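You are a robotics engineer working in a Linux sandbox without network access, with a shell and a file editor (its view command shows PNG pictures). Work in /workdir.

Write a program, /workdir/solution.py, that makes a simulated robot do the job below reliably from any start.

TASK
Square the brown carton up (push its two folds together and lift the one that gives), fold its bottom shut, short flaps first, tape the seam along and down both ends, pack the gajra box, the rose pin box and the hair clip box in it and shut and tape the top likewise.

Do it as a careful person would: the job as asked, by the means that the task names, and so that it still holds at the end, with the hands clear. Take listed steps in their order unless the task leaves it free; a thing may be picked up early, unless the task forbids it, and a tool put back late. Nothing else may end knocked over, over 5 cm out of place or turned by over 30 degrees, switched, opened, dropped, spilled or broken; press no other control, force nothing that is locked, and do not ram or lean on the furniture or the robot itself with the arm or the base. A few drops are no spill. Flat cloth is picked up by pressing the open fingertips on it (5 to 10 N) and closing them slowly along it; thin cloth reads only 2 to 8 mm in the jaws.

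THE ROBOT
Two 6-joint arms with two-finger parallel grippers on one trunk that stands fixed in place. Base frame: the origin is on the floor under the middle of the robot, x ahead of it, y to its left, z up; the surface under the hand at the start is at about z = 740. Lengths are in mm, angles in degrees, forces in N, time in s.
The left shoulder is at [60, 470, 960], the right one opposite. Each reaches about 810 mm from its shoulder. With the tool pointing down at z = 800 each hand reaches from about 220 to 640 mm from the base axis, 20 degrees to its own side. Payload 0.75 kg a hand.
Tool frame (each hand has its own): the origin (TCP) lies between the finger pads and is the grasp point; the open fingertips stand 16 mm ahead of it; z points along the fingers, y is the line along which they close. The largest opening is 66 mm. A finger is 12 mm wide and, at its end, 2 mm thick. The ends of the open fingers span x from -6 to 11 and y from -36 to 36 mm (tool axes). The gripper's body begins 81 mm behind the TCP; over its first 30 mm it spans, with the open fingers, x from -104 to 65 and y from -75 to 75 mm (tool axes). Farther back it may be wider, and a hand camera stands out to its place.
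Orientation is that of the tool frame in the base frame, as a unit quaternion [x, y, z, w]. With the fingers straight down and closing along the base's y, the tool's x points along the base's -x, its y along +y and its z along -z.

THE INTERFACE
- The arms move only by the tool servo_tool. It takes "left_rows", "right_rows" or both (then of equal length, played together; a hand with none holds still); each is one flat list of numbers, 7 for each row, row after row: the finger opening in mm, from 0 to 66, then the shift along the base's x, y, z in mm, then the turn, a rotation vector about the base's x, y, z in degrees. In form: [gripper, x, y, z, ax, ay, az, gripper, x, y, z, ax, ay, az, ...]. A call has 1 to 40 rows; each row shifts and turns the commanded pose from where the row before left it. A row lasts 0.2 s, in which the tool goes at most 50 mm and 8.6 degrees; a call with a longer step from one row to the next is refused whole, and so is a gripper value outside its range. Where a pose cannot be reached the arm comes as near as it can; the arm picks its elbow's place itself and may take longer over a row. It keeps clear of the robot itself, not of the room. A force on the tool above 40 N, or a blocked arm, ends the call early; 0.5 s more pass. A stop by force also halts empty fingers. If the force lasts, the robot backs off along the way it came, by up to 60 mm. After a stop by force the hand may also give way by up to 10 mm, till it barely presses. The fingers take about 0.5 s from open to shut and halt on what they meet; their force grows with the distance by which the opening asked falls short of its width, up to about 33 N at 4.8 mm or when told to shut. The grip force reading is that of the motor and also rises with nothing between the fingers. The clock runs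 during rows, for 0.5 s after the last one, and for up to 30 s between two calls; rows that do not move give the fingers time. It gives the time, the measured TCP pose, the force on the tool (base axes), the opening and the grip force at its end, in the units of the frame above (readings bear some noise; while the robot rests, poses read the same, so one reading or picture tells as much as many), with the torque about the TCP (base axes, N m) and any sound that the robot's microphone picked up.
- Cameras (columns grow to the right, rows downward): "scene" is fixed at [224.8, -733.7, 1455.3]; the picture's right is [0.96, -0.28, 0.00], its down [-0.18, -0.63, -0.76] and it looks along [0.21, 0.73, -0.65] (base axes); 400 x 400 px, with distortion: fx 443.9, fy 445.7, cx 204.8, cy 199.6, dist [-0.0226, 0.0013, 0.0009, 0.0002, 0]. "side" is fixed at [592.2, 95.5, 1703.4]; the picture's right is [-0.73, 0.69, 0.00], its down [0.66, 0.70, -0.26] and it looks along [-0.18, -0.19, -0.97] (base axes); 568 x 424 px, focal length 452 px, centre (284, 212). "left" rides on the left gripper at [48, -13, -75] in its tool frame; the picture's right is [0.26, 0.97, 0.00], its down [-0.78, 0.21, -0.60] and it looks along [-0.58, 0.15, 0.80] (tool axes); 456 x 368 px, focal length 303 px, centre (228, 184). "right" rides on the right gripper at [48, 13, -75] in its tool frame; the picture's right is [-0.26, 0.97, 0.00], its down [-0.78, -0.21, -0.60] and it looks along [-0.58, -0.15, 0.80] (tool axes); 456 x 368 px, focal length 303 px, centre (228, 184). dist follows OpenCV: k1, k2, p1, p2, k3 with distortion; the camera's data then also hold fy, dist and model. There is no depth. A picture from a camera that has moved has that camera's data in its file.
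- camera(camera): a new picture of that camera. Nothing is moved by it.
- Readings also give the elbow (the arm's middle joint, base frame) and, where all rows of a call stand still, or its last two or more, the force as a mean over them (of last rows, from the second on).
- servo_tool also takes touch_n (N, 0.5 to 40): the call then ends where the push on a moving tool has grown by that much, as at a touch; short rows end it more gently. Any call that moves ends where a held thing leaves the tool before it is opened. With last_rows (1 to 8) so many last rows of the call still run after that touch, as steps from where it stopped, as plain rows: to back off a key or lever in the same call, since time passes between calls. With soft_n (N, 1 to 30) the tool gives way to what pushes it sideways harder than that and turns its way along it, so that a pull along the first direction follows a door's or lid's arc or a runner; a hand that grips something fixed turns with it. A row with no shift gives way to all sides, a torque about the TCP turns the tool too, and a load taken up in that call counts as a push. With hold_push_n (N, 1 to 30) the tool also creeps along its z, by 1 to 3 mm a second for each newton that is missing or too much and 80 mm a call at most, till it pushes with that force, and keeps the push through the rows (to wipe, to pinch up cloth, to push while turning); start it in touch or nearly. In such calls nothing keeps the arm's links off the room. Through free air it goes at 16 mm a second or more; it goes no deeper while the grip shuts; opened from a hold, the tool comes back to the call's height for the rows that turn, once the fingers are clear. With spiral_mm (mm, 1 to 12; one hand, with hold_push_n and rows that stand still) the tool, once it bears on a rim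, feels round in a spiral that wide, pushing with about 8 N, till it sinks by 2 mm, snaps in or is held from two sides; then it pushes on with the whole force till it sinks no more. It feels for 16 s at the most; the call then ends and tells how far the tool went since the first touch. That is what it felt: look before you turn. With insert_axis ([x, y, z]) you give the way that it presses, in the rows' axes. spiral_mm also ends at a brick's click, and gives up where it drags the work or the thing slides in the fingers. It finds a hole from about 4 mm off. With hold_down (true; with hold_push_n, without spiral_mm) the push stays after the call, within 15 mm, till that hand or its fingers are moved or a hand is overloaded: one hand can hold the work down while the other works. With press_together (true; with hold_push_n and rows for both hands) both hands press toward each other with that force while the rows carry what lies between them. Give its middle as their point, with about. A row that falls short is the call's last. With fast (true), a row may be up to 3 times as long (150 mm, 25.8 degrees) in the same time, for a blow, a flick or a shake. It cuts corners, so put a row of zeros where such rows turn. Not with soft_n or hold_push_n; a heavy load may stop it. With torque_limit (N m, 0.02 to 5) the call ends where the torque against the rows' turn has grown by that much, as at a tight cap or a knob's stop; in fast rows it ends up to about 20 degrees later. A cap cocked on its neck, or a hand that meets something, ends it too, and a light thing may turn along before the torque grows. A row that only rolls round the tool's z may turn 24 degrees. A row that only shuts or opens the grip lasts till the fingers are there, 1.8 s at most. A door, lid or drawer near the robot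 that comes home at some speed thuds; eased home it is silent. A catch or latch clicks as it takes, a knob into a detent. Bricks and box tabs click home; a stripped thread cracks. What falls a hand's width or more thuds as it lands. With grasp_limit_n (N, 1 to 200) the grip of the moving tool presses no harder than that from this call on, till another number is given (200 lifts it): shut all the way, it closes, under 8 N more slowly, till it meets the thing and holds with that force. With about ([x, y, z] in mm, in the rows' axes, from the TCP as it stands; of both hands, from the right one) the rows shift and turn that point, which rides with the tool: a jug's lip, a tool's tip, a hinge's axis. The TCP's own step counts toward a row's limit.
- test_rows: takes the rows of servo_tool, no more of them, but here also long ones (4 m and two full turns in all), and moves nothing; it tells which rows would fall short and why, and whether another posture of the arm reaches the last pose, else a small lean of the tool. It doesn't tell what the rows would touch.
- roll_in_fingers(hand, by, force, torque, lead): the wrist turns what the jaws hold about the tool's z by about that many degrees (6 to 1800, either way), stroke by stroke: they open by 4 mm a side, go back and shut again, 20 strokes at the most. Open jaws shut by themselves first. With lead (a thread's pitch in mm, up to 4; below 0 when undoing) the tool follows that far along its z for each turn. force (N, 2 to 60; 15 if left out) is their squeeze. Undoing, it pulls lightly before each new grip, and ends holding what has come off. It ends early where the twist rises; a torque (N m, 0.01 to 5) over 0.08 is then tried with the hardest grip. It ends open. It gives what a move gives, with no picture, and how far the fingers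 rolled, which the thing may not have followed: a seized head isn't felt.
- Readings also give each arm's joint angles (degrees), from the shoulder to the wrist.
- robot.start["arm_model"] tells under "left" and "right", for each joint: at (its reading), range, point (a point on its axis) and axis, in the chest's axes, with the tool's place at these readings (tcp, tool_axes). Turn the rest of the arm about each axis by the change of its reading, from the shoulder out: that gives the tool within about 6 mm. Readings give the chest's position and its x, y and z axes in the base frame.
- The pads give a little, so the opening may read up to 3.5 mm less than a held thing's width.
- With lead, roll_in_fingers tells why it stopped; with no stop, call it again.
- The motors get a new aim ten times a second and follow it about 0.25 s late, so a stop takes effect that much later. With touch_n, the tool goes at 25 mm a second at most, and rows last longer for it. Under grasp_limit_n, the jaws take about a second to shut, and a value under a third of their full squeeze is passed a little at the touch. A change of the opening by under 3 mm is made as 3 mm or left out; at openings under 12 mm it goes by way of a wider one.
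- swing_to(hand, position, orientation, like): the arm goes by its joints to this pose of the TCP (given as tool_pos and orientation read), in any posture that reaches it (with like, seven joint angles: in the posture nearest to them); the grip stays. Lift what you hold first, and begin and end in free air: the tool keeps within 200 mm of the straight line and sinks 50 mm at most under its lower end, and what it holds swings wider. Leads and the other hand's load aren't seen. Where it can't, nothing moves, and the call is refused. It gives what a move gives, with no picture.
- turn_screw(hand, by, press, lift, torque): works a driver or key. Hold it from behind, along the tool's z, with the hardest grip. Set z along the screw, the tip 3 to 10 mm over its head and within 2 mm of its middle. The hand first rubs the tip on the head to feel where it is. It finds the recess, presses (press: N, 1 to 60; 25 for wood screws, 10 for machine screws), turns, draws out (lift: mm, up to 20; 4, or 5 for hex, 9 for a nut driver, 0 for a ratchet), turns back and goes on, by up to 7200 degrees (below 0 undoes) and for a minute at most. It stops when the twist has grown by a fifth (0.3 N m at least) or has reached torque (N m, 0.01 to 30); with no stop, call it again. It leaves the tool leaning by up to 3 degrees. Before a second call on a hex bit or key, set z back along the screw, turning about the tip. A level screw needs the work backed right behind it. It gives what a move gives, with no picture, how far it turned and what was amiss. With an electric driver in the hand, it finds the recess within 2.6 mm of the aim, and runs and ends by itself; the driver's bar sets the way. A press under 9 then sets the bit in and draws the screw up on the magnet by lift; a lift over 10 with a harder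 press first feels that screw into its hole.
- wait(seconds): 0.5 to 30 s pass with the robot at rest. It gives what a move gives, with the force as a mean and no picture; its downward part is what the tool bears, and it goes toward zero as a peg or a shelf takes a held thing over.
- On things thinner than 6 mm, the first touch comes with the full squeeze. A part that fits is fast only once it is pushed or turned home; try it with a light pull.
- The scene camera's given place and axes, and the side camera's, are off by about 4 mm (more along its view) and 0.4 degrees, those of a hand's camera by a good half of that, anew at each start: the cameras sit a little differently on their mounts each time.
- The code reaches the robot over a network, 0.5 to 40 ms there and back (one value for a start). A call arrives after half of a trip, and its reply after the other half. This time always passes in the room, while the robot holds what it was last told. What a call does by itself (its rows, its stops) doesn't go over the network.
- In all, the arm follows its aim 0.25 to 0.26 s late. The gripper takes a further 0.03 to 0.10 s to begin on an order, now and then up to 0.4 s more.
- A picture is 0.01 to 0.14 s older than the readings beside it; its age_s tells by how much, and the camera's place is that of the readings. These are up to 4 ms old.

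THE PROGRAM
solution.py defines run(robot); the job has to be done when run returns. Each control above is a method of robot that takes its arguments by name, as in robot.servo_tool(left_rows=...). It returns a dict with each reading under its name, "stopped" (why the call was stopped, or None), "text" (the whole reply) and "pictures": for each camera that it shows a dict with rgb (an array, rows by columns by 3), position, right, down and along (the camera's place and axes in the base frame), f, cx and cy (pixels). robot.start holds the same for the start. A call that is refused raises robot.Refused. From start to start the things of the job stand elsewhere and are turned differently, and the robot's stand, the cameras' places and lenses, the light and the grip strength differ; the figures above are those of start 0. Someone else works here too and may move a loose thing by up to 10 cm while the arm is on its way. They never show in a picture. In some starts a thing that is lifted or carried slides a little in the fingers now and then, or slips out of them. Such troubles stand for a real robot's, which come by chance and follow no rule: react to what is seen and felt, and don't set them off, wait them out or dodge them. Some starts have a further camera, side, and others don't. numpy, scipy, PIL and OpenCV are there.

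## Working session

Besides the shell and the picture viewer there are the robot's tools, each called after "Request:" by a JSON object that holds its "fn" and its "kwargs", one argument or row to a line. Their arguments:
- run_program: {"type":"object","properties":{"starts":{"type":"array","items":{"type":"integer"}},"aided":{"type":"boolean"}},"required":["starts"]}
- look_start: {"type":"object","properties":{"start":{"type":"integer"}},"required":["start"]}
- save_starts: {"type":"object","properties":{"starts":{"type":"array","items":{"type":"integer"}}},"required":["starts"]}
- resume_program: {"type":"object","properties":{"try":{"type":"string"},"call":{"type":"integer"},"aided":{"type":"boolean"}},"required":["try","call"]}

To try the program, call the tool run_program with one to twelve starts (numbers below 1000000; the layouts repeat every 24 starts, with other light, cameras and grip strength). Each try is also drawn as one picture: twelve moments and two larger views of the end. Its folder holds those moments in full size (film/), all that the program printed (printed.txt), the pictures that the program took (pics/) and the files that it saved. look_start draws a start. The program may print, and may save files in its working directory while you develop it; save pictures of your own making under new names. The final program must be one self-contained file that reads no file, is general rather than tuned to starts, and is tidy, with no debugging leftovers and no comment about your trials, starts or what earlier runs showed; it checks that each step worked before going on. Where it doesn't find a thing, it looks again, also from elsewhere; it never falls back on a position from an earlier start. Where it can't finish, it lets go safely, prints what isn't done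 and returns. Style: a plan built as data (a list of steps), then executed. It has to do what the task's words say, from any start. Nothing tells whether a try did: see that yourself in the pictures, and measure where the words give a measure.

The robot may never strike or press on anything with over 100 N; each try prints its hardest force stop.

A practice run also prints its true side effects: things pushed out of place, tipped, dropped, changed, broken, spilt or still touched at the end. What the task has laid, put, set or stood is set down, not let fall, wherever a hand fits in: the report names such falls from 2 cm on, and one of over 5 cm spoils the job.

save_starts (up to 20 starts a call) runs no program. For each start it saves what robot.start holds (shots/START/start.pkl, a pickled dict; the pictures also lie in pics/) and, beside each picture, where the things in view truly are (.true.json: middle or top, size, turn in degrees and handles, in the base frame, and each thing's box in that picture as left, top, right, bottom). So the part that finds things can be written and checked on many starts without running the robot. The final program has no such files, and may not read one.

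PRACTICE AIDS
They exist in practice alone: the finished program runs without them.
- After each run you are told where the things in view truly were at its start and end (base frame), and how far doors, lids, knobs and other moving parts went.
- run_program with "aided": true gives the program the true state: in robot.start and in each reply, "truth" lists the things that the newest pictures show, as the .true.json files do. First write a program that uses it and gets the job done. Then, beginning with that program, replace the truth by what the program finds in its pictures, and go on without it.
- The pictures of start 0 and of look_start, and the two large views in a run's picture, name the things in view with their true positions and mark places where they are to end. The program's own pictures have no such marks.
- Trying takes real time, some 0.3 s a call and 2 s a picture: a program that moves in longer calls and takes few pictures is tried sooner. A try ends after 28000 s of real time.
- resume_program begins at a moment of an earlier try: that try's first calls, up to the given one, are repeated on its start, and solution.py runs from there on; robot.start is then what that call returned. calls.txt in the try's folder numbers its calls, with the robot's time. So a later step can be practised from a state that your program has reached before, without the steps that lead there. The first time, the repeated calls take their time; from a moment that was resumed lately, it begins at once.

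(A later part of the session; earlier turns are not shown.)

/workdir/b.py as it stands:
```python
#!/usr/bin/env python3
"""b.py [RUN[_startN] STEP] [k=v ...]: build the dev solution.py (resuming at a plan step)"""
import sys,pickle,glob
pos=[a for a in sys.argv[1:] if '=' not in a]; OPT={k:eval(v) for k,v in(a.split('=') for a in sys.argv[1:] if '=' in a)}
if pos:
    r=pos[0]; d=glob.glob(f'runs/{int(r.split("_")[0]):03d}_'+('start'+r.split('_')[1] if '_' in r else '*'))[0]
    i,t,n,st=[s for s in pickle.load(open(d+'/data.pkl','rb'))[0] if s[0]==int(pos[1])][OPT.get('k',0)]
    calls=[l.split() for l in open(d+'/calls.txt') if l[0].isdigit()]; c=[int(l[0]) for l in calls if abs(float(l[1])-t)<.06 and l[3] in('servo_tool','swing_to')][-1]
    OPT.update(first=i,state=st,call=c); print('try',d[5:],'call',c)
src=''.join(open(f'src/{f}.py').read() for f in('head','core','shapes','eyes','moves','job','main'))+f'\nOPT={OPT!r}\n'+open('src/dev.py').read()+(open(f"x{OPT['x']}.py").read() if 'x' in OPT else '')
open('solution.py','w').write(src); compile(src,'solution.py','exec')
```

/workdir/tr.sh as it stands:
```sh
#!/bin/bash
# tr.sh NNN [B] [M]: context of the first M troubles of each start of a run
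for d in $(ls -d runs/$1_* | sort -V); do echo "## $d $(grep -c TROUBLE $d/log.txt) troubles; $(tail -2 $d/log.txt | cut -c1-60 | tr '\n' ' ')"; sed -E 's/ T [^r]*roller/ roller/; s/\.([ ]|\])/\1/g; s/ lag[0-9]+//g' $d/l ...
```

```bash
cd /workdir && ./tr.sh 106 | head -30; sed -n 660,944p src/job.py; cat src/main.py
```

```text
## runs/106_start6 0 troubles; == PAUSE [262|99] T 418,-94,-83 sh48 real 374s 
## runs/106_start14 0 troubles; == PAUSE [243|92] T 390,-122,-83 sh59 real 360s 
## runs/106_start16 0 troubles; == PAUSE [247|97] T 418,-100,-87 sh60 real 371s 
## runs/106_start18 0 troubles; == PAUSE [257|101] T 417,-148,-84 sh49 real 386s 
## runs/106_start19 0 troubles; == PAUSE [267|98] T 413,-103,-85 sh48 real 379s 
## runs/106_start20 0 troubles; == PAUSE [252|92] T 413,-83,-83 sh47 real 376s 
        above = way.shifted(Z * 160)
        if self.rig.q["right"][4] < 0:
            self.glide("right", TURNING[:1:-1], 0, GUN_WEIGHT)
            self.rig.swing("right", TURNING[1], GUN_WEIGHT)
            self.glide("right", [TURNING[0], joints("right", above.tip, above.R)], 0, GUN_WEIGHT)
        self.must(right=[way.shifted(Z * 25, 0, GUN_WEIGHT), way.shifted(0, 0)], step=8, rest=2)
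        self.release("right", 55)
        self.back_off("right", 80)
        self.rest("right")

    def roller(self, along, height, lean, aside=0, skew=0, tilt=0, drag=0):
        """The waypoint that puts the gun's roller over the seam, along and above its middle. Skew turns the gun about
        the vertical, and tilt raises the fingers by so much at most toward the level."""
        carton, t = self.carton, az(self.carton.yaw)
        G = rot(Z, skew) @ gun_axes(t, lean)
        G = rot(t, np.clip(np.degrees(np.arcsin((G @ self.gun_hold.R)[2, 2])) - 4, -tilt, 0)) @ G
        place = carton.at(along, aside, carton.top() + height)
        return Way(place + G @ self.gun_hold.tip, G @ self.gun_hold.R, 0, GUN_WEIGHT + t * drag)

    def aim_gun(self, find):
        """The gun pivots in the fingers, so where its roller is has to be seen."""
        for height in (45, 32, 32, 32):
            self.must(right=self.roller(-70, height, 15), step=12, turn=4, rest=1, free=0.7)
            expected = Nose(*self.carton.at(-70)[:2], self.carton.yaw, self.carton.top() + height, 15)
            nose = find(expected)
            if nose:
                G, (tip, R) = replace(nose, swing=nose.aside / 3.3).axes(), self.rig.pose("right")
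                self.gun_hold = Way(G.T @ (tip - nose.at(0, nose.aside, nose.z)), G.T @ R, self.rig.width("right"))
                if height < 40 and max(abs(nose.aside), abs(nose.z - expected.z)) < 8:
                    return
        raise Trouble("the gun's roller does not get over the seam")

    def roll(self, *places, step=6, **pose):
        """Takes the roller through places given as along, height and lean. Returns how often tape unrolled."""
        before = self.rig.rips
        self.must(right=[self.roller(*place, **pose) for place in places], step=step, turn=4, rest=1)
        return self.rig.rips - before

    def roll_top(self, first, last, aside):
        """Sets the roller down on the seam and draws it along, keeping up the pressure. The handle leans the way it
        goes, so that the drag does not twist the gun. The touch also tells how far the gun has slid in the fingers."""
        def comfort(pose):
            ways = [self.roller(along, height, lean, **pose) for along in (first, last) for height in (45, -10)]
            return min(margin("right", ways, self.rig.q["right"]), 5) - pose["skew"] / 12 - pose["tilt"] / 3

        lean = 12 + 11 * np.sign(last)
        pose = max((dict(aside=aside, skew=skew, tilt=tilt) for skew in (0, 6, 12) for tilt in (0, 4, 8, 12)), key=comfort)
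        self.roll((first, 45, 12), step=14, **pose)
        height, rips, touches = 4, 0, []
        for along in np.linspace(first, last, 1 + abs(last - first) // 25):
            for attempt in range(8 if abs(along) < 85 else 1):
                moving = along != first
                rips += self.roll((along, height, lean if moving else 12), drag=2 * np.sign(last) * moving, **pose)
                lag = self.rig.lag("right")[2]
                touch, height = height + lag, max(height - np.clip(20 - lag, -4, 8), -40)
                if lag > 17:
                    break
            touches.append(touch)
        self.roll((last, 45, lean), step=10, **pose)
        self.gun_hold.tip[0] -= np.median(touches) - ROLLER
        return rips

    def roll_wall(self, end, aside):
        """Sets the roller against a short wall and presses until the tape unrolls: at the near wall by moving in, at
        the far one by twisting the hand. The gun gives way by prying the fingers open. Returns in how many places tape
        unrolled."""
        self.find_carton(hands=["left"])
        rig, offset, shut = self.rig, np.zeros(3), self.gun_hold.grip
        along, lean, tilt, advance, turn = (116, 60, 30, 6, 0) if end > 0 else (110, -12, 0, 0, 3.5)
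        approach = [(0, 60, 15), (end * 138, 40, max(lean, 0))]
        self.roll(*approach, step=12, aside=aside, tilt=tilt)
        twist = max(3.3 * (rig.width("right") - shut), 0)

        def twisted(along, height, offset=0):
            way = self.roller(end * along, height, lean, aside)
            return Way(way.tip + offset, rot(np.cross(Z, az(self.carton.yaw)), end * twist) @ way.R, 0, GUN_WEIGHT)

        def press(height, tries):
            nonlocal along, twist, offset
            before = rig.rips
            for attempt in range(tries):
                self.must(right=twisted(along, height, offset), step=5, turn=3, rest=1)
                if rig.rips > before:
                    return True
                offset = np.clip(offset + 0.8 * (twisted(along, height).tip - rig.pose("right")[0]), -20, 20)
                pried = rig.width("right") - shut
                if pried < 5.5 and np.linalg.norm(rig.lag("right")) < 45:
                    along, twist = along - advance, max(twist + turn, 3.3 * pried)
            return False

        self.must(right=twisted(138, -20), step=12, turn=4)
        done = press(-20, 9) and 1 + (press(-45, 2) or press(5, 4))
        self.roll((end * 138, -20, lean), aside=aside)
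        self.roll(*approach[::-1], step=12, aside=aside, tilt=tilt)
        return done

    def until_taped(self, part, least, stroke):
        """Repeats a stroke, more to one side or the other, until the tape has unrolled often enough."""
        for aside in self.aside + vec(0, 18, -18, 36, -36):
            if part not in self.taped and stroke(aside) >= least:
                self.aside, self.taped = aside, self.taped | {part}
        if part not in self.taped:
            raise Trouble(f"the tape does not stick to the {part}")

    def tack_seam(self):
        """Tapes a patch over the seam, so that the left hand can go over to holding the carton from the side."""
        rig = self.rig
        find = self.eyes.sight_along(self.carton)
        self.take_gun()
        self.gun_hold = Way(vec(-185, 33, -18), rot(Y, -8) @ DOWN @ HALF_TURN)
        ready = self.roller(-70, 60, 15)
        self.glide("right", [joints("right", ready.tip, ready.R, TURNING[3])], 0, GUN_WEIGHT)
        self.aim_gun(find)
        self.aside = 0
        self.until_taped("seam's far half", 4, lambda aside: self.roll_top(-8, -110, aside))
        self.roll((-145, 55, -5), step=12)
        self.must(left=rig.goal["left"].shifted(Z * 50), step=12)
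        self.rest("left")
        hinge, o = self.find_carton().hinge("left")
        hold = Way(hinge + Z * CARD - o * 16, leaning(-o, 52), 50)
        self.go("left", hold.shifted(Z * 35, 50))
        self.must(left=[hold, hold.shifted(0, 50, -Z * 6), hold.shifted(0, 50, -Z * 18)], step=4, rest=2)

    def tape_seam(self):
        self.find_carton(hands=["left"])
        self.until_taped("seam's near half", 6, lambda aside: self.roll_top(-42, 110, aside))
        self.until_taped("far wall", 2, lambda aside: self.roll_wall(-1, aside))
        self.until_taped("near wall", 2, lambda aside: self.roll_wall(1, aside))

    def end_taping(self):
        if "right" in self.held:
            self.must(left=self.rig.goal["left"].shifted(Z * 60 + self.carton.hinge("left")[1] * 30), step=12)
            self.put_gun()
            self.rest("left")
        for attempt in range(3):
            if self.find_gun().apart(self.gun_home) < 36:
                return
            self.must(right=self.grip_gun().shifted(Z * 25, 0, GUN_WEIGHT), step=8)
            self.put_gun()
        raise Trouble("the gun does not get back to its place")

    # ------------------------------------------------------------ turning over and packing

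    def push_aside(self):
        """Pushes the shut carton to the right, where both hands get at its long walls."""
        def beside(carton, gap):
            o = carton.hinge("left")[1]
            return Way(carton.at(z=850) + o * (78 + gap), leaning(-o, 50), 66)

        spot = self.fold_spot(-110)
        for attempt in range(4):
            carton = self.find_carton()
            if carton.y < spot.y + 20 or carton.stance == "upright":
                return
            goal = replace(carton, x=spot.x, y=spot.y, yaw=176)
            self.go("left", beside(carton, 25))
            self.must(left=[beside(carton, 0), beside(goal, 0), beside(goal, 30)], step=6)
            self.carton = goal
            self.rest("left")
        raise Trouble("the carton does not slide")

    def turn_over(self):
        """Clamps the long walls between both hands and rolls the carton over."""
        carton, goal = self.carton, self.fold_spot()
        if carton.stance == "upright":
            return
        o, middle, height = carton.hinge("left")[1], carton.at(z=829), 826
        shift = (goal.at() - carton.at()) * vec(1, 0, 0)
        best = (-np.inf, None)
        for way_round, rolls in product((1, -1), product((1, -1), repeat=2)):
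            paths = {}
            for hand, side, roll in zip(HANDS, (1, -1), rolls):
                def at(gap, force, z, angle, f=0):
                    tip = (middle + shift * f + o * side * (WIDTH / 2 + CARD + gap)) * vec(1, 1, 0) + Z * z
                    return Way(tip, rot(o, angle * way_round) @ tool(-o * side, Z * roll), 22, -o * side * force)
                paths[hand] = ([at(22, 0, 829, 0), at(0, 8, 829, 0), at(0, 8, 865, 0)]
                               + [at(0, 8, 895, angle, angle / 180) for angle in range(20, 161, 20)]
                               + [at(0, 8, 865, 180, 1), at(0, 8, height, 180, 1), at(25, 0, height, 180, 1)])
            play = sum(min(margin(hand, path), clearance(path, self.obstacles(carton)[1:]), 20) for hand, path in paths.items())
            best = max(best, (play, paths), key=lambda option: option[0])
        paths = best[1]
        for hand in HANDS:
            self.go(hand, paths[hand][0])
        self.confirm(carton)
        self.must(**{hand: path[1] for hand, path in paths.items()}, step=4, rest=3)
        self.must(**{hand: path[2:-1] for hand, path in paths.items()}, step=8, turn=5, rest=2)
        self.carton, self.taped = Carton(goal.x, carton.y, carton.yaw, "upright", 90), set()
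        self.must(**{hand: path[-1] for hand, path in paths.items()}, step=3, rest=1)
        self.rest()
        self.find_carton()

    def bend_left_flap(self, tilts, stroke, leave):
        """Strokes the left flap with the left fingertips. The stroke and the way back are given outward and upward
        from the crease, the stroke with its push."""
        (hinge, o), options = self.carton.hinge("left"), []
        for turn, tilt in product((0, 15, 30, -15), tilts):
            R = leaning(rot(Z, turn) @ -o, tilt)
            ways = [Way(hinge + o * a + Z * b, R, 0, o * c + Z * d) for a, b, c, d in stroke]
            options.append((abs(turn) / 10 + abs(tilt - tilts[0]) / 5, ways, ways))
        ways = self.pick("left", options, "the long flap", self.carton)
        self.go("left", ways[0])
        self.must(left=ways[1:], step=5, rest=15)
        self.must(left=[Way(hinge + o * a + Z * b, ways[0].R) for a, b in leave], step=10)

    def open_flap(self):
        """Bends the left long flap outward to make room for the hand."""
        self.find_carton()
        hold = self.hold_right_flap(self.pack_spot(), -8)
        self.bend_left_flap((35, 45, 25), ((-15, 95, 0, 0), (-25, 50, 0, 0), (5, 42, 2, 0), (30, 28, 2, -2),
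                                           (42, 5, 0, -4), (42, -18, 0, -4)), ((42, 27), (42, 82)))
        self.carton.left = -60
        self.rest("left")
        self.carry(self.pack_spot(), hold)
        self.rest("right")
        if self.find_carton("left").left > -35:
            raise Trouble("the long flap does not stay open")

    def raise_flap(self):
        """Pushes the left long flap back up against the folded short ones."""
        self.find_carton()
        hold = self.hold_right_flap(self.seam_spot(), 15)
        self.bend_left_flap((65, 55), ((110, -15, 0, 0), (52, -12, 0, 0), (50, 12, -1, 1), (35, 36, -2, 1),
                                       (5, 48, -3, 0), (-12, 48, -4, 0)), ((30, 48), (85, 55)))
        self.carton.left = -15
        self.rest("left")
        self.carry(self.seam_spot(), hold, 4)
        self.rest("right")
        if self.find_carton("left").left < -35:
            raise Trouble("the long flap does not stay up")

    def hand_over(self, name):
        """The left hand sets a box down beside the carton, where the right one can grip it."""
        self.bring_to(self.pack_spot())
        for attempt in range(4):
            if name in self.boxes and self.carton.blocks()[0].distance(self.find_box(name).at(z=800)) < -20:
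                self.packed.append(self.boxes.pop(name))
            if name not in self.boxes:
                return
            others = self.obstacles(self.boxes[name])
            if choose("right", self.packing_grips(self.boxes[name]), others):
                return
            box, grip = self.take_box("left", name, self.grips)
            options = []
            for x, inside, yaw in product(np.arange(30, 200, 15), (15, 30, 45, 70), range(0, 360, 20)):
                y = SHOULDER["right"][1] + np.sqrt((597 - inside)**2 - (self.front + x - SHOULDER["right"][0])**2)
                spot = replace(box, x=self.front + x, y=y, yaw=yaw)
                if self.is_free(spot, others[2:], 12):
                    value = max(ease("right", [way.shifted(shift, 66) for shift in (X * 8, Y * 8, -Y * 12)], others)
                                for _, (_, way), _ in self.packing_grips(spot))
                    way = box_grip(spot, **grip)
                    options.append((2 * (24 - value), [way.shifted(Z * 50, 66), way.shifted(0, 66)], spot))
            self.put_box("left", choose("left", options, others) or box, grip)
            self.rest("left")
        raise Trouble(f"the {name} does not get to the right hand")

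    def pack(self, name, slot):
        """Puts a box in crosswise. At the carton's ends the hand has to tilt."""
        if name not in self.boxes:
            return
        carton = self.find_carton()
        box, grip = self.take_box("right", name, self.packing_grips)
        t, o = az(carton.yaw), carton.hinge("left")[1]
        upright = box_grip(replace(box, x=carton.x, y=carton.y, yaw=azimuth(o), foot=TABLE + 2 * CARD), **grip)
        seat = Way(upright.tip + t * 57 * slot + Z * (10 * abs(slot) + 3) + o * ((WIDTH - box.size[0]) / 2 - 13),
                   rot(np.cross(Z, t), -25 * slot) @ upright.R)
        up = seat.R[:, 2] / seat.R[2, 2]
        ways = [seat.shifted(up * height + o * across)
                for height, across in ((185, 24), (145, 24), (105, 0), (50, 0), (30, 0), (15, 0), (0, 0))]
        self.go("right", ways[0], [self.boxes[name]], self.load(box, grip))
        self.confirm(carton)
        self.must(right=ways[1:4], step=7, rest=1)
        for way in ways[4:]:
            self.must(right=way, step=6, rest=1)
            if self.rig.lag("right")[2] > 13:
                break
        self.release("right", min(box.size[1] + 12, 66))
        self.packed.append(self.boxes.pop(name))
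        self.must(right=[way.shifted(0) for way in ways[3::-1]], step=12)
        self.rest("right")

    def packing_grips(self, box):
        for turn in (0, 180):
            turned, grip = replace(box, yaw=box.yaw + turn), dict(tilt=0, along=12, side=0, depth=15)
            way = box_grip(turned, **grip)
            yield 0, [way.shifted(Z * 50, 66), way.shifted(0, 66)], (turned, grip)


# ---------------------------------------------------------------- the plan

# Each stage is a list of steps. After trouble its stage begins again; steps that are done already do nothing.
PLAN = [
    ("find the things", [(Job.survey,), (Job.calibrate,)]),
    ("square the carton up", [(Job.find_stance,), (Job.clear_table,), (Job.slide_flat,), (Job.squeeze_open,),
                              (Job.stand_up,), (Job.bend_square,)]),
    ("fold the bottom's near flap", [(Job.fold_short_flap, "near")]),
    ("fold the bottom's far flap", [(Job.fold_short_flap, "far")]),
    ("shut and tape the bottom", [(Job.shut_long_flaps,), (Job.tack_seam,), (Job.tape_seam,)]),
    ("put the tape gun back", [(Job.end_taping,)]),
    ("turn the carton over", [(Job.push_aside,), (Job.turn_over,)]),
    ("make room for the hand", [(Job.open_flap,)]),
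    ("pack the gajra box", [(Job.hand_over, "gajra box"), (Job.pack, "gajra box", -1)]),
    ("pack the hair clip box", [(Job.hand_over, "hair clip box"), (Job.pack, "hair clip box", 1)]),
    ("pack the rose pin box", [(Job.hand_over, "rose pin box"), (Job.pack, "rose pin box", 0)]),
    ("fold the top's near flap", [(Job.fold_short_flap, "near")]),
    ("fold the top's far flap", [(Job.fold_short_flap, "far")]),
    ("raise the long flap again", [(Job.raise_flap,)]),
    ("shut and tape the top", [(Job.shut_long_flaps,), (Job.tack_seam,), (Job.tape_seam,)]),
    ("put the tape gun back", [(Job.end_taping,)]),
]
ATTEMPTS = 5


def execute(job, name, steps):
    """Returns whether the stage got done."""
    for attempt in range(ATTEMPTS):
        job.attempt = attempt
        try:
            for action, *arguments in steps:
                action(job, *arguments)
            return True
        except (Trouble, job.rig.robot.Refused) as trouble:
            print(f"Trying to {name}: {trouble}.")
            job.let_go()
    return False


def run(robot):
    job = Job(robot)
    for done, (name, steps) in enumerate(PLAN):
        if not execute(job, name, steps):
            print("Not done: " + "; ".join(name for name, _ in PLAN[done:]) + ".")
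            return
    print("The carton is packed and taped shut.")
```

```bash
cd /workdir && cat src/core.py src/dev.py
```

```text
# ---------------------------------------------------------------- geometry

X, Y, Z = np.eye(3)
HANDS = ("left", "right")
TABLE = 740.0


def vec(*values):
    return np.array(values, float)


def unit(v):
    return np.asarray(v, float) / np.linalg.norm(v)


def level(v):
    """The horizontal direction of a vector."""
    return unit(vec(v[0], v[1], 0))


def az(degrees):
    """The horizontal direction with this azimuth."""
    return vec(np.cos(np.radians(degrees)), np.sin(np.radians(degrees)), 0)


def azimuth(v):
    return np.degrees(np.arctan2(v[1], v[0]))


def wrap(degrees, period=360):
    return (degrees + period / 2) % period - period / 2


def sin(degrees):
    return np.sin(np.radians(degrees))


def cos(degrees):
    return np.cos(np.radians(degrees))


def rmat(rotation_vector):
    return Rotation.from_rotvec(rotation_vector, degrees=True).as_matrix()


def rvec(R):
    return Rotation.from_matrix(R).as_rotvec(degrees=True)


def rot(axis, degrees):
    x, y, z = unit(axis)
    K = np.array([[0, -z, y], [z, 0, -x], [-y, x, 0]])
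    return np.eye(3) + sin(degrees) * K + (1 - cos(degrees)) * K @ K


def slerp(A, B, t):
    return rmat(rvec(B @ A.T) * t) @ A


def tool(z, y):
    """The tool frame whose fingers point along z and close along y."""
    z = unit(z)
    y = unit(y - z * np.dot(y, z))
    return np.column_stack([np.cross(y, z), y, z])


def leaning(d, tilt):
    """Fingers side by side, tilted from straight down toward the direction d."""
    return tool(unit(d) * sin(tilt) - Z * cos(tilt), np.cross(Z, d))


DOWN = tool(-Z, Y)
HALF_TURN = rot(Z, 180)

# ---------------------------------------------------------------- the arms

SHOULDER = {"left": vec(60, 470, 960), "right": vec(60, -470, 960)}
MIRROR = {"left": -1, "right": 1}
UPPER_ARM, FOREARM, HAND, TIP = vec(60, 0, 300), 300.0, 215.7, 16.0
FLANGE = np.array([[0, 0, 1], [0, 1, 0], [-1, 0, 0.0]])
STIFFNESS = vec(60, 250, 220, 30, 100, 30)  # N m per radian
FRICTION = vec(0.28, 0.57, 0.49, 0.11, 0.10, 0.27)  # degrees that a moving joint trails
SAG = vec(0, 1.0, 1.25, 7.0, 5.0, 0)  # degrees per metre of lever


def chain(hand, q):
    """Fingertip place, tool frame, and each joint's place and axis at joint angles q."""
    s = MIRROR[hand]
    waist = rot(Z, s * q[0])
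    elbow = SHOULDER[hand] + waist @ rot(Y, q[1]) @ UPPER_ARM
    fore = waist @ rot(Y, q[1] + q[2] - 90) @ rot(X, s * q[3])
    wrist = elbow + fore[:, 0] * FOREARM
    R = fore @ rot(Y, q[4]) @ rot(X, s * q[5]) @ FLANGE
    places = np.array([SHOULDER[hand], SHOULDER[hand], elbow, wrist, wrist, wrist])
    axes = np.array([s * Z, waist[:, 1], waist[:, 1], s * fore[:, 0], fore[:, 1], s * R[:, 2]])
    return wrist + R[:, 2] * HAND, R, places, axes


def joints(hand, tip, R, near=None):
    """Joint angles for a fingertip pose, with the wrist bent down or else as near as may be to other angles.
    Beyond the reach they are those of the stretched arm."""
    s = MIRROR[hand]
    w = tip - R[:, 2] * HAND - SHOULDER[hand]
    upper = np.linalg.norm(UPPER_ARM)
    d = min(np.linalg.norm(w), upper + FOREARM - 1)
    at_shoulder = np.degrees(np.arccos((upper**2 + d**2 - FOREARM**2) / (2 * upper * d)))
    at_elbow = np.degrees(np.arccos((upper**2 + FOREARM**2 - d**2) / (2 * upper * FOREARM)))
    crank = np.degrees(np.arctan2(UPPER_ARM[0], UPPER_ARM[2]))
    q2 = 90 - np.degrees(np.arctan2(w[2], np.hypot(w[0], w[1]))) - at_shoulder - crank
    q3 = 180 - at_elbow + crank
    M = (rot(Z, azimuth(w)) @ rot(Y, q2 + q3 - 90)).T @ R @ FLANGE.T
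    q4, q6 = np.degrees(np.arctan2([M[1, 0], M[0, 1]], [-M[2, 0], M[0, 2]]))
    q = vec(s * azimuth(w), q2, q3, s * q4, np.degrees(np.arccos(np.clip(M[0, 0], -1, 1))), s * q6)
    if near is None:
        return q
    both = [near + wrap(p - near) for p in (q, q * vec(1, 1, 1, 1, -1, 1) + vec(0, 0, 0, 180, 0, 180))]
    return min(both, key=lambda p: np.abs(p - near).sum())


def densely(ways):
    """The waypoints, with more in between."""
    yield ways[0]
    for a, b in zip(ways, ways[1:]):
        count = 1 + int(max(np.linalg.norm(b.tip - a.tip) / 30, np.linalg.norm(rvec(b.R @ a.R.T)) / 15))
        yield from (a.toward(b, (i + 1) / count) for i in range(count))


def margin(hand, ways, near=None):
    """How far, roughly in degrees, a path stays from the arm's limits (below 0: beyond them)."""
    least = np.inf
    for way in densely(ways):
        q = near = joints(hand, way.tip, way.R, near)
        reach = np.linalg.norm(way.tip - way.R[:, 2] * HAND - SHOULDER[hand])
        least = min(least, (597 - reach) / 2, 68 - q[1], 150 - q[2], 168 - abs(q[3]),
                    116 - q[4], q[4] + 98, abs(q[4]) - 12, 171 - abs(q[5]))
    return least


def give(hand, q, push):
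    """Degrees by which the joints yield to the arm's weight and to the hand's push."""
    tip, R, places, axes = chain(hand, q)

    def lever(point, force):
        return np.sum(np.cross(point - places, force) * axes, axis=1) / 1000

    elbow, wrist = places[2], places[3]
    weight = (lever(wrist + R[:, 2] * 80, -Z) + lever((elbow + wrist) / 2, -Z) * vec(0, 1, 1, 0, 0, 0)
              + lever(elbow, -Z) * vec(0, 1.5, 0, 0, 0, 0))
    return SAG * weight - np.degrees(lever(tip, push) / STIFFNESS)


class Way:
    """A waypoint: fingertip place, tool frame, opening (None keeps it) and the hand's push."""

    def __init__(self, tip, R, grip=None, push=(0, 0, 0)):
        self.tip, self.R, self.grip, self.push = np.asarray(tip, float), R, grip, np.asarray(push, float)

    def shifted(self, by, grip=None, push=(0, 0, 0)):
        return Way(self.tip + by, self.R, grip, push)

    def toward(self, end, share):
        return Way(self.tip + (end.tip - self.tip) * share, slerp(self.R, end.R, share),
                   self.grip if end.grip is None else end.grip, self.push + (end.push - self.push) * share)


class Trouble(Exception):
    """A step did not work."""


class Rig:
    """Moves the fingertips along waypoints, making up for the joints' zero errors, sag and friction."""

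    def __init__(self, robot):
        self.robot = robot
        self.reading = robot.start
        self.sent, self.goal, self.q, self.aim, self.slack = {}, {}, {}, {}, {}
        self.zero = {hand: np.zeros(6) for hand in HANDS}
        self.relaxed, self.rips, self.stop = set(), 0, ""
        for hand in HANDS:
            self.restart(hand, 66.0)
            self.sent[hand] = (vec(*self.reading[hand + "_tool_pos"]) + Z * 8, DOWN)

    def note(self, reply):
        self.reading = reply
        self.rips += reply.get("heard", "").count("rip")
        return reply

    def read_angles(self, hand):
        R = Rotation.from_quat(self.reading[hand + "_orientation"]).as_matrix()
        rough = np.delete(vec(*self.reading[hand + "_joint angles"]), 2)
        return joints(hand, vec(*self.reading[hand + "_tool_pos"]) + R[:, 2] * TIP, R, rough)

    def angles(self, hand):
        return self.read_angles(hand) + self.zero[hand]

    def pose(self, hand):
        return chain(hand, self.angles(hand))[:2]

    def set_zero(self, hand, zero):
        self.q[hand], self.zero[hand] = self.q[hand] + zero - self.zero[hand], zero
        self.goal[hand] = Way(*chain(hand, self.q[hand])[:2], self.goal[hand].grip)

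    def force(self, hand):
        return vec(*self.reading.get(hand + "_mean force", self.reading[hand + "_ft_force"]))

    def lag(self, hand):
        return self.pose(hand)[0] - self.goal[hand].tip

    def width(self, hand):
        return self.reading[hand + "_grip_width"]

    def restart(self, hand, grip):
        """After a stop the robot takes the measured pose as its command."""
        self.goal[hand] = Way(*self.pose(hand), grip)
        q = self.q[hand] = self.angles(hand)
        self.aim[hand], self.slack[hand] = q - self.zero[hand] - give(hand, q, np.zeros(3)), np.zeros(6)
        self.sent[hand] = self.command(hand, self.goal[hand])

    def command(self, hand, way):
        """The TCP pose to ask for so that the hand gets to this waypoint."""
        q = self.q[hand] = joints(hand, way.tip, way.R, self.q[hand])
        aim = q - self.zero[hand] - give(hand, q, way.push)
        self.slack[hand] = np.clip(self.slack[hand] + (aim - self.aim[hand]) / 0.4, -1, 1)
        self.aim[hand] = aim
        tip, R = chain(hand, aim + FRICTION * self.slack[hand] * (abs(q[4]) > 8))[:2]
        return tip - R[:, 2] * TIP, R

    def subdivide(self, paths, step, turn):
        """The hands' waypoints side by side, in steps of a row's length."""
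        plan, starts = [], self.goal
        for i in range(max(map(len, paths.values()))):
            ends = {hand: path[min(i, len(path) - 1)] for hand, path in paths.items()}
            count = 1 + int(max(max(np.linalg.norm(end.tip - starts[hand].tip) / step,
                                    np.linalg.norm(rvec(end.R @ starts[hand].R.T)) / turn)
                                for hand, end in ends.items()) - 1e-6)
            plan += [{hand: starts[hand].toward(end, (j + 1) / count) for hand, end in ends.items()}
                     for j in range(count)]
            starts = plan[-1]
        return plan

    def play(self, plan, options):
        """Plays as much of a plan as fits in one call. Returns for each row how much of the plan lay before it."""
        held = {hand: self.goal[hand] for hand in self.relaxed}
        rows, marks = {hand: [] for hand in {**held, **plan[0]}}, []
        for mark, ways in enumerate(plan):
            if len(marks) > 34:
                break
            steps = {}
            for hand, way in {**held, **ways}.items():
                p, R = self.command(hand, way)
                steps[hand] = np.r_[p - self.sent[hand][0], rvec(R @ self.sent[hand][1].T)]
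                self.goal[hand], self.sent[hand] = way, (p, R)
            parts = 1 + int(max(max(np.linalg.norm(s[:3]) / 48, np.linalg.norm(s[3:]) / 8.3) for s in steps.values()))
            marks += [mark] * parts
            for hand, s in steps.items():
                rows[hand] += [float(self.goal[hand].grip), *(s / parts).tolist()] * parts
        self.relaxed = set()
        self.note(self.robot.servo_tool(**{hand + "_rows": rows[hand] for hand in rows}, **options))
        return marks

    def move(self, step=30, turn=6, rest=0, free=0, options=None, **paths):
        """Plays each hand's waypoints, together. A free move also corrects that share of what the model missed.
        Returns whether it ran to its end; it goes on where a row fell only a little short."""
        plan = self.subdivide({hand: path if isinstance(path, list) else [path] for hand, path in paths.items()},
                              step, turn)
        plan += plan[-1:] * rest
        while plan:
            widths = {hand: self.width(hand) for hand in paths}
            marks = self.play(plan, options or {})
            done = marks[-1] + 1
            self.stop = self.reading["stopped"] or "".join(str(self.reading[key]) for key in self.reading if "out of reach" in key)
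            if self.stop:
                short = [float(mm) + 2 * float(turn) for mm, turn in re.findall(r"short by (\S+) mm and (\S+)", self.stop)]
                kept = all(self.goal[hand].grip > 0 or widths[hand] < 1 or self.width(hand) > max(0.6 * widths[hand], 1)
                           for hand in paths)
                goals, self.relaxed = dict(self.goal), set(HANDS)
                for hand in HANDS:
                    self.restart(hand, goals[hand].grip)
                if not (max(short) < 16 if short else "left the tool" in self.stop and kept):
                    self.goal.update({hand: goals[hand] for hand in HANDS if hand not in paths})
                    return False
                row = re.search(r"row (\d+)", self.stop)
                done = marks[min(int(row[1]), len(marks)) - 1] + 1 if row else done
                self.goal = goals
            plan = plan[done:]
        for hand in set(paths) - self.relaxed if free else ():
            (tip, R), goal, (p, S) = self.pose(hand), self.goal[hand], self.sent[hand]
            miss = tip - R[:, 2] * TIP - goal.tip + goal.R[:, 2] * TIP
            self.sent[hand] = (p + miss * free, S @ slerp(np.eye(3), goal.R.T @ R, free))
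        return True

    def swing(self, hand, q, push=(0, 0, 0)):
        """Goes by the joints to a posture; unlike a move, this can pass the straight wrist."""
        self.q[hand], goal = q, Way(*chain(hand, q)[:2], self.goal[hand].grip, push)
        p, R = self.command(hand, goal)
        self.note(self.robot.swing_to(hand=hand, position=p.tolist(), like=np.insert(self.aim[hand], 2, 0).tolist(),
                                      orientation=Rotation.from_matrix(R).as_quat().tolist()))
        self.sent[hand], self.goal[hand] = (p, R), goal

    def shift(self, hand, by, grip=None, **how):
        return self.move(**{hand: self.goal[hand].shifted(by, grip)}, **how)

    def grip(self, hand, opening, rest=3):
        goal = self.goal[hand]
        return self.move(**{hand: goal.shifted(0, opening, goal.push)}, rest=rest)

import pickle, builtins, traceback, time, json
np.set_printoptions(precision=0,suppress=True,linewidth=200)
_LOG=open('log.txt','a')
def print(*a,**k): builtins.print(*a,file=_LOG,flush=True,**k)
TRUTH={}; SHOTS=[]; SNAPS=[]; OPT=globals().get('OPT',{})
class Spy:
    def __init__(s,robot): s.r=robot; s.start=robot.start; s.Refused=robot.Refused; s.last=robot.start; s.n=OPT.get('call',0); s.take(robot.start)
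    def take(s,r):
        for t in r.get('truth',[]): TRUTH[t['name']]=t; t['n']=s.n
        if 'left_tool_pos' in r: s.last=r
        for k in r:
            if 'out of reach' in k: print('   SHORT',k[:5],r[k][:130])
        if r.get('heard') and (OPT.get('verbose') or set(r['heard'].split(', '))!={'rip'}): print('   HEARD',r['heard'].replace(', ',' '))
        if r.get('stopped'): print('   STOPPED',r['stopped'][:110])
        return r
    def __getattr__(s,name):
        if name.startswith('__'): raise AttributeError(name)
        def f(**kw):
            s.n+=1; r=s.take(getattr(s.r,name)(**kw))
            if name=='camera': SHOTS.append((s.n,kw['camera'],{k:v for k,v in s.last.items() if k not in('text','pictures','arm_model','truth')},dict(TRUTH)))
            return r
        return f
def true_carton(like):
    T=TRUTH
    if 'brown carton left wall' not in T or 'brown carton back wall' not in T: return None
    L,B=T['brown carton left wall'],T['brown carton back wall']; e=vec(*B['centre'])-vec(*B['pivot']); k=vec(*L['axis']); a=L['now']
    pl=vec(*L['pivot']); pb=vec(*B['pivot']); e=unit(e); c=2*vec(*L['centre'])-pl; s=unit(vec(*L['centre'])-pl)
    F=T.get('brown carton'); m=(vec(*F['centre'])+vec(*B['centre']))/2 if F and F.get('n')==B.get('n') else vec(*B['centre'])+(vec(*L['centre'])-pl)*np.sign((vec(*L['centre'])-pb)@(vec(*L['centre'])-pl))
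    yaw=like.yaw+wrap(azimuth(e)-like.yaw,180); out=replace(like,x=m[0],y=m[1],yaw=yaw,shear=a if like.stance!='upright' else 180-a); out.z=m[2]; out.tilt=np.degrees(np.arccos(abs(k[2])))
    if like.stance!='lying':
        for n in('front','back','left','right'):
            f=T.get(f"brown carton {n} {'top' if like.stance=='upright' else 'bottom'} flap")
            if f: d=vec(*f['pivot'])-m; setattr(out,SIDES[int(round((azimuth(d)-yaw)/90))%4],f['now'])
    return out
def cs(c): return f"{c.x:.0f},{c.y:.0f},{c.yaw:.0f} sh{c.shear:.0f}"+(f" f{c.near:.0f},{c.right:.0f},{c.far:.0f},{c.left:.0f}" if c.stance!='lying' else '')
def truegun(R):
    from scipy.optimize import least_squares
    g=TRUTH['red tape gun']; cc=vec(*g['centre']); d=cc-vec(*g['handles'][0]); G0=R@HALF_TURN@DOWN
    G=rmat(least_squares(lambda w:np.r_[rmat(w)@G0@vec(93.7,17.8,0)-d,(np.degrees(np.arccos((rmat(w)@G0)[2,2]))-g['tilt'])*1.5,.3*w@G0[:,0]],vec(0,0,0)).x)@G0
    return cc+G@vec(141.5,-50.5,0),G,G0
def status(job):
    rig=job.rig; o=f"[{rig.reading['time_s']:.0f}|{rig.robot.n}]"
    for h in HANDS:
        p,R=rig.pose(h)
        if h in job.rests and np.linalg.norm(p-job.rests[h].tip)<30: continue
        if h not in OPT.get('hands',HANDS): continue
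        o+=f" {h[0].upper()}{p.round().astype(int)} e{(p-rig.goal[h].tip).round().astype(int)} F{rig.force(h).round().astype(int)} g{rig.width(h):.0f}"+(f" lag{lag:.0f}" if (lag:=np.linalg.norm(rig.sent[h][0]-p+R[:,2]*TIP))>25 else '')
    c=job.carton and true_carton(job.carton)
    if c: o+=' T '+cs(c)+(f' tilt{c.tilt:.0f}' if 1.5<c.tilt<88.5 else '')
    g=TRUTH.get('red tape gun')
    if g and g['tilt']>25 and job.carton:
        r,G,G0=truegun(rig.pose('right')[1]); r=r-c.at(z=c.hinge('left')[0][2]+CARD); t=az(c.yaw)
        o+=f" roller{vec(r@t,r@az(c.yaw-90),r[2])} lean{np.degrees(np.arctan2(-G[:,0]@t,-G[2,0])):.0f} sw{np.degrees(np.arcsin(G[:,0]@np.cross(t,Z))):.0f} tw{np.degrees(np.arcsin(G[:,2]@t)):.0f} rel{rvec(G.T@G0)} in{(rig.pose('right')[0]-truegun(rig.pose('right')[1])[0])@G}"
    return o.replace('[ ','[').replace('  ',' ').replace('  ',' ')
def wrap_method(cls,name,after):
    f=getattr(cls,name)
    def g(s,*a,**k):
        r=f(s,*a,**k); after(s,r,*a,**k); return r
    setattr(cls,name,g)
def _fc(s,r,*a,**k):
    c=true_carton(r)
    if c and (OPT.get('all') or r.apart(c)>8 or abs(r.shear-c.shear)>6 or max(abs(r.left-c.left),abs(r.right-c.right))>15): print(f"  carton {cs(r)} err {r.x-c.x:.0f},{r.y-c.y:.0f},{r.yaw-c.yaw:.0f} T {cs(c)}")
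def _th(name,r,tag):
    t=TRUTH.get(name)
    if t and r and not OPT.get('all') and np.hypot(r.x-t['centre'][0],r.y-t['centre'][1])+abs(wrap(r.yaw-t['yaw'],180))<7: return
    if t and r: print(f"  {tag} {name[:5]} {r.x:.0f},{r.y:.0f},{r.yaw:.0f} err {r.x-t['centre'][0]:.0f},{r.y-t['centre'][1]:.0f},{wrap(r.yaw-t['yaw'],180):.0f}")
    else: print(' ',tag,name,r and (round(r.x),round(r.y),round(r.yaw)))
wrap_method(Job,'find_carton',_fc)
wrap_method(Job,'find_flaps',_fc)
wrap_method(Job,'find_stance',lambda s,r:_fc(s,s.carton))
def _hm(s,thing):
    match=Match(s.views(),thing,100); share,area=match.share(thing); d=match.climb(thing,8,2,pull=2).apart(thing)
    if share<.8 or d>6: print(f'  moved? {type(thing).__name__} share {share:.2f} area {area:.0f} d {d:.0f}')
    return area>1200 and (share<0.5 or d>15)
Eyes.has_moved=_hm
wrap_method(Job,'find_box',lambda s,r,n,*a:_th(n,r,'box'))
wrap_method(Job,'find_gun',lambda s,r,*a:_th('red tape gun',r,'gun'))
wrap_method(Eyes,'close_look',lambda s,r,h,t:_th(getattr(t,'name','red tape gun'),r,'close '+h))
def _cal(s,r):
    print(f"  table {s.front:.0f},{s.edge:.0f} leaflet {s.leaflet.x:.0f},{s.leaflet.y:.0f} carton {cs(s.carton)} T {cs(true_carton(s.carton)) if true_carton(s.carton) else ''}",*[np.array2string(v,precision=1) for v in [*s.rig.zero.values()]])
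wrap_method(Job,'take_stock',lambda s,r,v:_cal(s,r))
JOB=[]; NT=[]; STEP=[0]
for _n in('roll_top','roll_wall'): wrap_method(Job,_n,lambda s,r,*a,n=_n:print(' ',n,a[0],round(a[-1]),'rips',r,f'g{s.rig.width("right"):.0f}'))
_sa=Eyes.sight_along
def _sight(s,c):
    f=_sa(s,c)
    def g(n):
        r=f(n); print('  nose',r and f'{r.aside:.0f},{r.z-n.z:.0f} sw{r.swing:.0f}',status(JOB[0]).split(' T ')[-1]); return r
    return g
Eyes.sight_along=_sight
def _mv(s,r,**k):
    if (OPT.get('verbose') or STEP[-1] in OPT.get('vs',())) and not k.get('free'):
        if OPT.get('verbose',0)>1: s.robot.camera(camera=OPT.get('cam','side'))
        print('  ',status(JOB[0]))
wrap_method(Rig,'move',_mv)
_move=Rig.move
def _checked(s,**kw):
    for h in HANDS:
        if h in kw and not kw.get('free'):
            ws=kw[h] if isinstance(kw[h],list) else [kw[h]]; mg=margin(h,[s.goal[h]]+ws,s.q[h])
            if mg<0: print('   margin',h,ws[-1].tip.round(),s.q[h].round(),'->',joints(h,ws[-1].tip,ws[-1].R,s.q[h]).round(),round(mg))
    return _move(s,**kw)
Rig.move=_checked
def flat(o):
    if isinstance(o,(Job,Rig,Eyes,Way,Block,Thing)): return ('@',type(o).__name__,{k:flat(v) for k,v in o.__dict__.items() if k not in('robot','reading','first') and not(k=='rig' and isinstance(o,Eyes))})
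    if isinstance(o,dict): return {k:flat(v) for k,v in o.items()}
    if isinstance(o,(list,tuple)): return [flat(v) for v in o]
    return o
def unflat(o):
    if isinstance(o,tuple) and len(o)==3 and isinstance(o[0],str) and o[0]=='@':
        x=object.__new__(globals()[o[1]]); x.__dict__.update({k:unflat(v) for k,v in o[2].items()}); return x
    if isinstance(o,dict): return {k:unflat(v) for k,v in o.items()}
    if isinstance(o,list): return [unflat(v) for v in o]
    return o
def run(robot):
    import zlib
    spy=Spy(robot); job=Job(spy); first=OPT.get('first',0); t0=time.time()
    if 'state' in OPT:
        st,T=pickle.loads(zlib.decompress(OPT['state'])); old=unflat(st); TRUTH.update(T)
        for k in('rig','eyes'): getattr(job,k).__dict__.update(old.__dict__.pop(k).__dict__)
        job.__dict__.update(old.__dict__)
    JOB.append(job); i=-1; LAST=OPT.get('last',99)
    class Done(Exception): pass
    def snap(i): SNAPS.append((i,spy.last['time_s'],spy.n,zlib.compress(pickle.dumps((flat(job),TRUTH)))))
    skip=[first]
    def logged(i,action):
        def f(job,*a):
            if i<skip[0]: return
            skip[0]=0; snap(i); STEP.append(i)
            if i>LAST: raise Done
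            print(f'== {i} {action.__name__} {" ".join(str(x)[:5] for x in a)} {status(job)}')
            try: action(job,*a)
            except (Trouble,spy.Refused) as e:
                tb=traceback.extract_tb(e.__traceback__); print('!! TROUBLE',[f'{t.name}:{t.lineno}' for t in tb][1:][-4:])
                spy.camera(camera=job.eyes.fixed[-1]); print('  ',status(job))
                NT.append(i)
                if OPT.get('plain') or len(NT)>=OPT.get('cap',4) or NT.count(i)>=OPT.get('cap1',3): raise RuntimeError(str(e))
                raise
        return f
    try:
        for name,steps in PLAN:
            mine=[]
            for action,*a in steps: i+=1; mine.append((logged(i,action),*a))
            if not execute(job,name,mine): print('!! GAVE UP',name); break
        else: snap(i+1); print('== END',status(job))
    except Done: print('== PAUSE',status(job))
    except Exception as e:
        tb=traceback.extract_tb(e.__traceback__); print('!! FAILED',repr(e),[f'{t.name}:{t.lineno}' for t in tb][-5:])
        for c in job.eyes.fixed: spy.camera(camera=c)
        print(status(job))
    print(f'real {time.time()-t0:.0f}s')
    pickle.dump((SNAPS,SHOTS),open('data.pkl','wb'))
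```

```bash
cd /workdir && ./b.py 102_9 27 verbose=1
```

```text
try 102_start9 call 442
```

Request:
{"fn": "resume_program", "kwargs": {
  "try": "102_start9",
  "call": 442,
  "aided": true
}}

```text
start 9: the program ran to its end; ended at 1239 s after 96 calls; force stops 0; side effects: none; picture: runs/107_start9/film.png
truly, at the start (base frame, mm): gajra box middle [383.0, 162.0, 758.0], turned -173.0 degrees; brown carton inside top [386.0, -122.0, 813.0], turned -102.0 degrees; rose pin box middle [500.0, 33.0, 755.0], turned -174.0 degrees; hair clip box middle [626.0, 151.0, 757.0], turned -68.0 degrees; brown carton left bottom flap middle [355.0, -85.0, 748.0], turned to 0.0 degrees (shut 90.0, open 0.0); brown carton front bottom flap middle [345.0, -113.0, 742.0], turned to 0.0 degrees (shut 90.0, open 0.0); brown carton back bottom flap middle [315.0, -250.0, 751.0], turned to 0.0 degrees (shut 90.0, open 0.0); brown carton left wall middle [431.0, -101.0, 748.0], turned to 2.0 degrees (shut 90.0, open 0.0); brown carton back wall middle [394.0, -268.0, 751.0], turned to 178.0 degrees (shut 90.0, open 0.0); brown carton right bottom flap middle [312.0, -280.0, 744.0], turned to -0.0 degrees (shut 90.0, open 0.0); brown carton right wall middle [388.0, -297.0, 744.0], turned to 2.0 degrees (shut 90.0, open 0.0); brown carton left top flap middle [506.0, -118.0, 748.0], turned to 0.0 degrees (shut 90.0, open 0.0); brown carton front top flap middle [504.0, -148.0, 742.0], turned to 0.0 degrees (shut 90.0, open 0.0); brown carton back top flap middle [474.0, -285.0, 751.0], turned to 0.0 degrees (shut 90.0, open 0.0); brown carton right top flap middle [463.0, -314.0, 744.0], turned to -0.0 degrees (shut 90.0, open 0.0)
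truly, at the end (base frame, mm): brown carton middle [355.0, -83.0, 787.0], turned 161.0 degrees; red tape gun middle [460.0, -473.0, 769.0], turned -15.0 degrees; brown carton front top flap middle [367.0, -49.0, 833.0], turned to 90.2 degrees (shut 90.0, open 0.0); brown carton back top flap middle [389.0, 20.0, 833.0], turned to 90.3 degrees (shut 90.0, open 0.0); brown carton back wall middle [401.0, 54.0, 787.0], turned to 90.4 degrees (shut 90.0, open 0.0); brown carton right top flap middle [315.0, 7.0, 829.0], turned to 90.0 degrees (shut 90.0, open 0.0); brown carton left top flap middle [440.0, -36.0, 829.0], turned to 90.0 degrees (shut 90.0, open 0.0)
truly, parts that move: brown carton left bottom flap turns from 90 (shut) to 0 (open) degrees: 0 at the start, 0 to 135.5 on the way, 89.7 at the end; brown carton front bottom flap turns from 90 (shut) to 0 (open) degrees: 0 at the start, 0 to 90.4 on the way, 90 at the end; brown carton back bottom flap turns from 90 (shut) to 0 (open) degrees: 0 at the start, -2.1 to 90.3 on the way, 90 at the end; brown carton left wall turns from 90 (shut) to 0 (open) degrees: 2 at the start, 2 to 135 on the way, 89.6 at the end; brown carton back wall turns from 90 (shut) to 0 (open) degrees: 178 at the start, 45 to 178 on the way, 90.4 at the end; brown carton right bottom flap turns from 90 (shut) to 0 (open) degrees: -0 at the start, -0 to 132.6 on the way, 89.7 at the end; brown carton right wall turns from 90 (shut) to 0 (open) degrees: 2 at the start, 2 to 135 on the way, 89.6 at the end; brown carton left top flap turns from 90 (shut) to 0 (open) degrees: 0 at the start, 0 to 126.1 on the way, 90 at the end
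```

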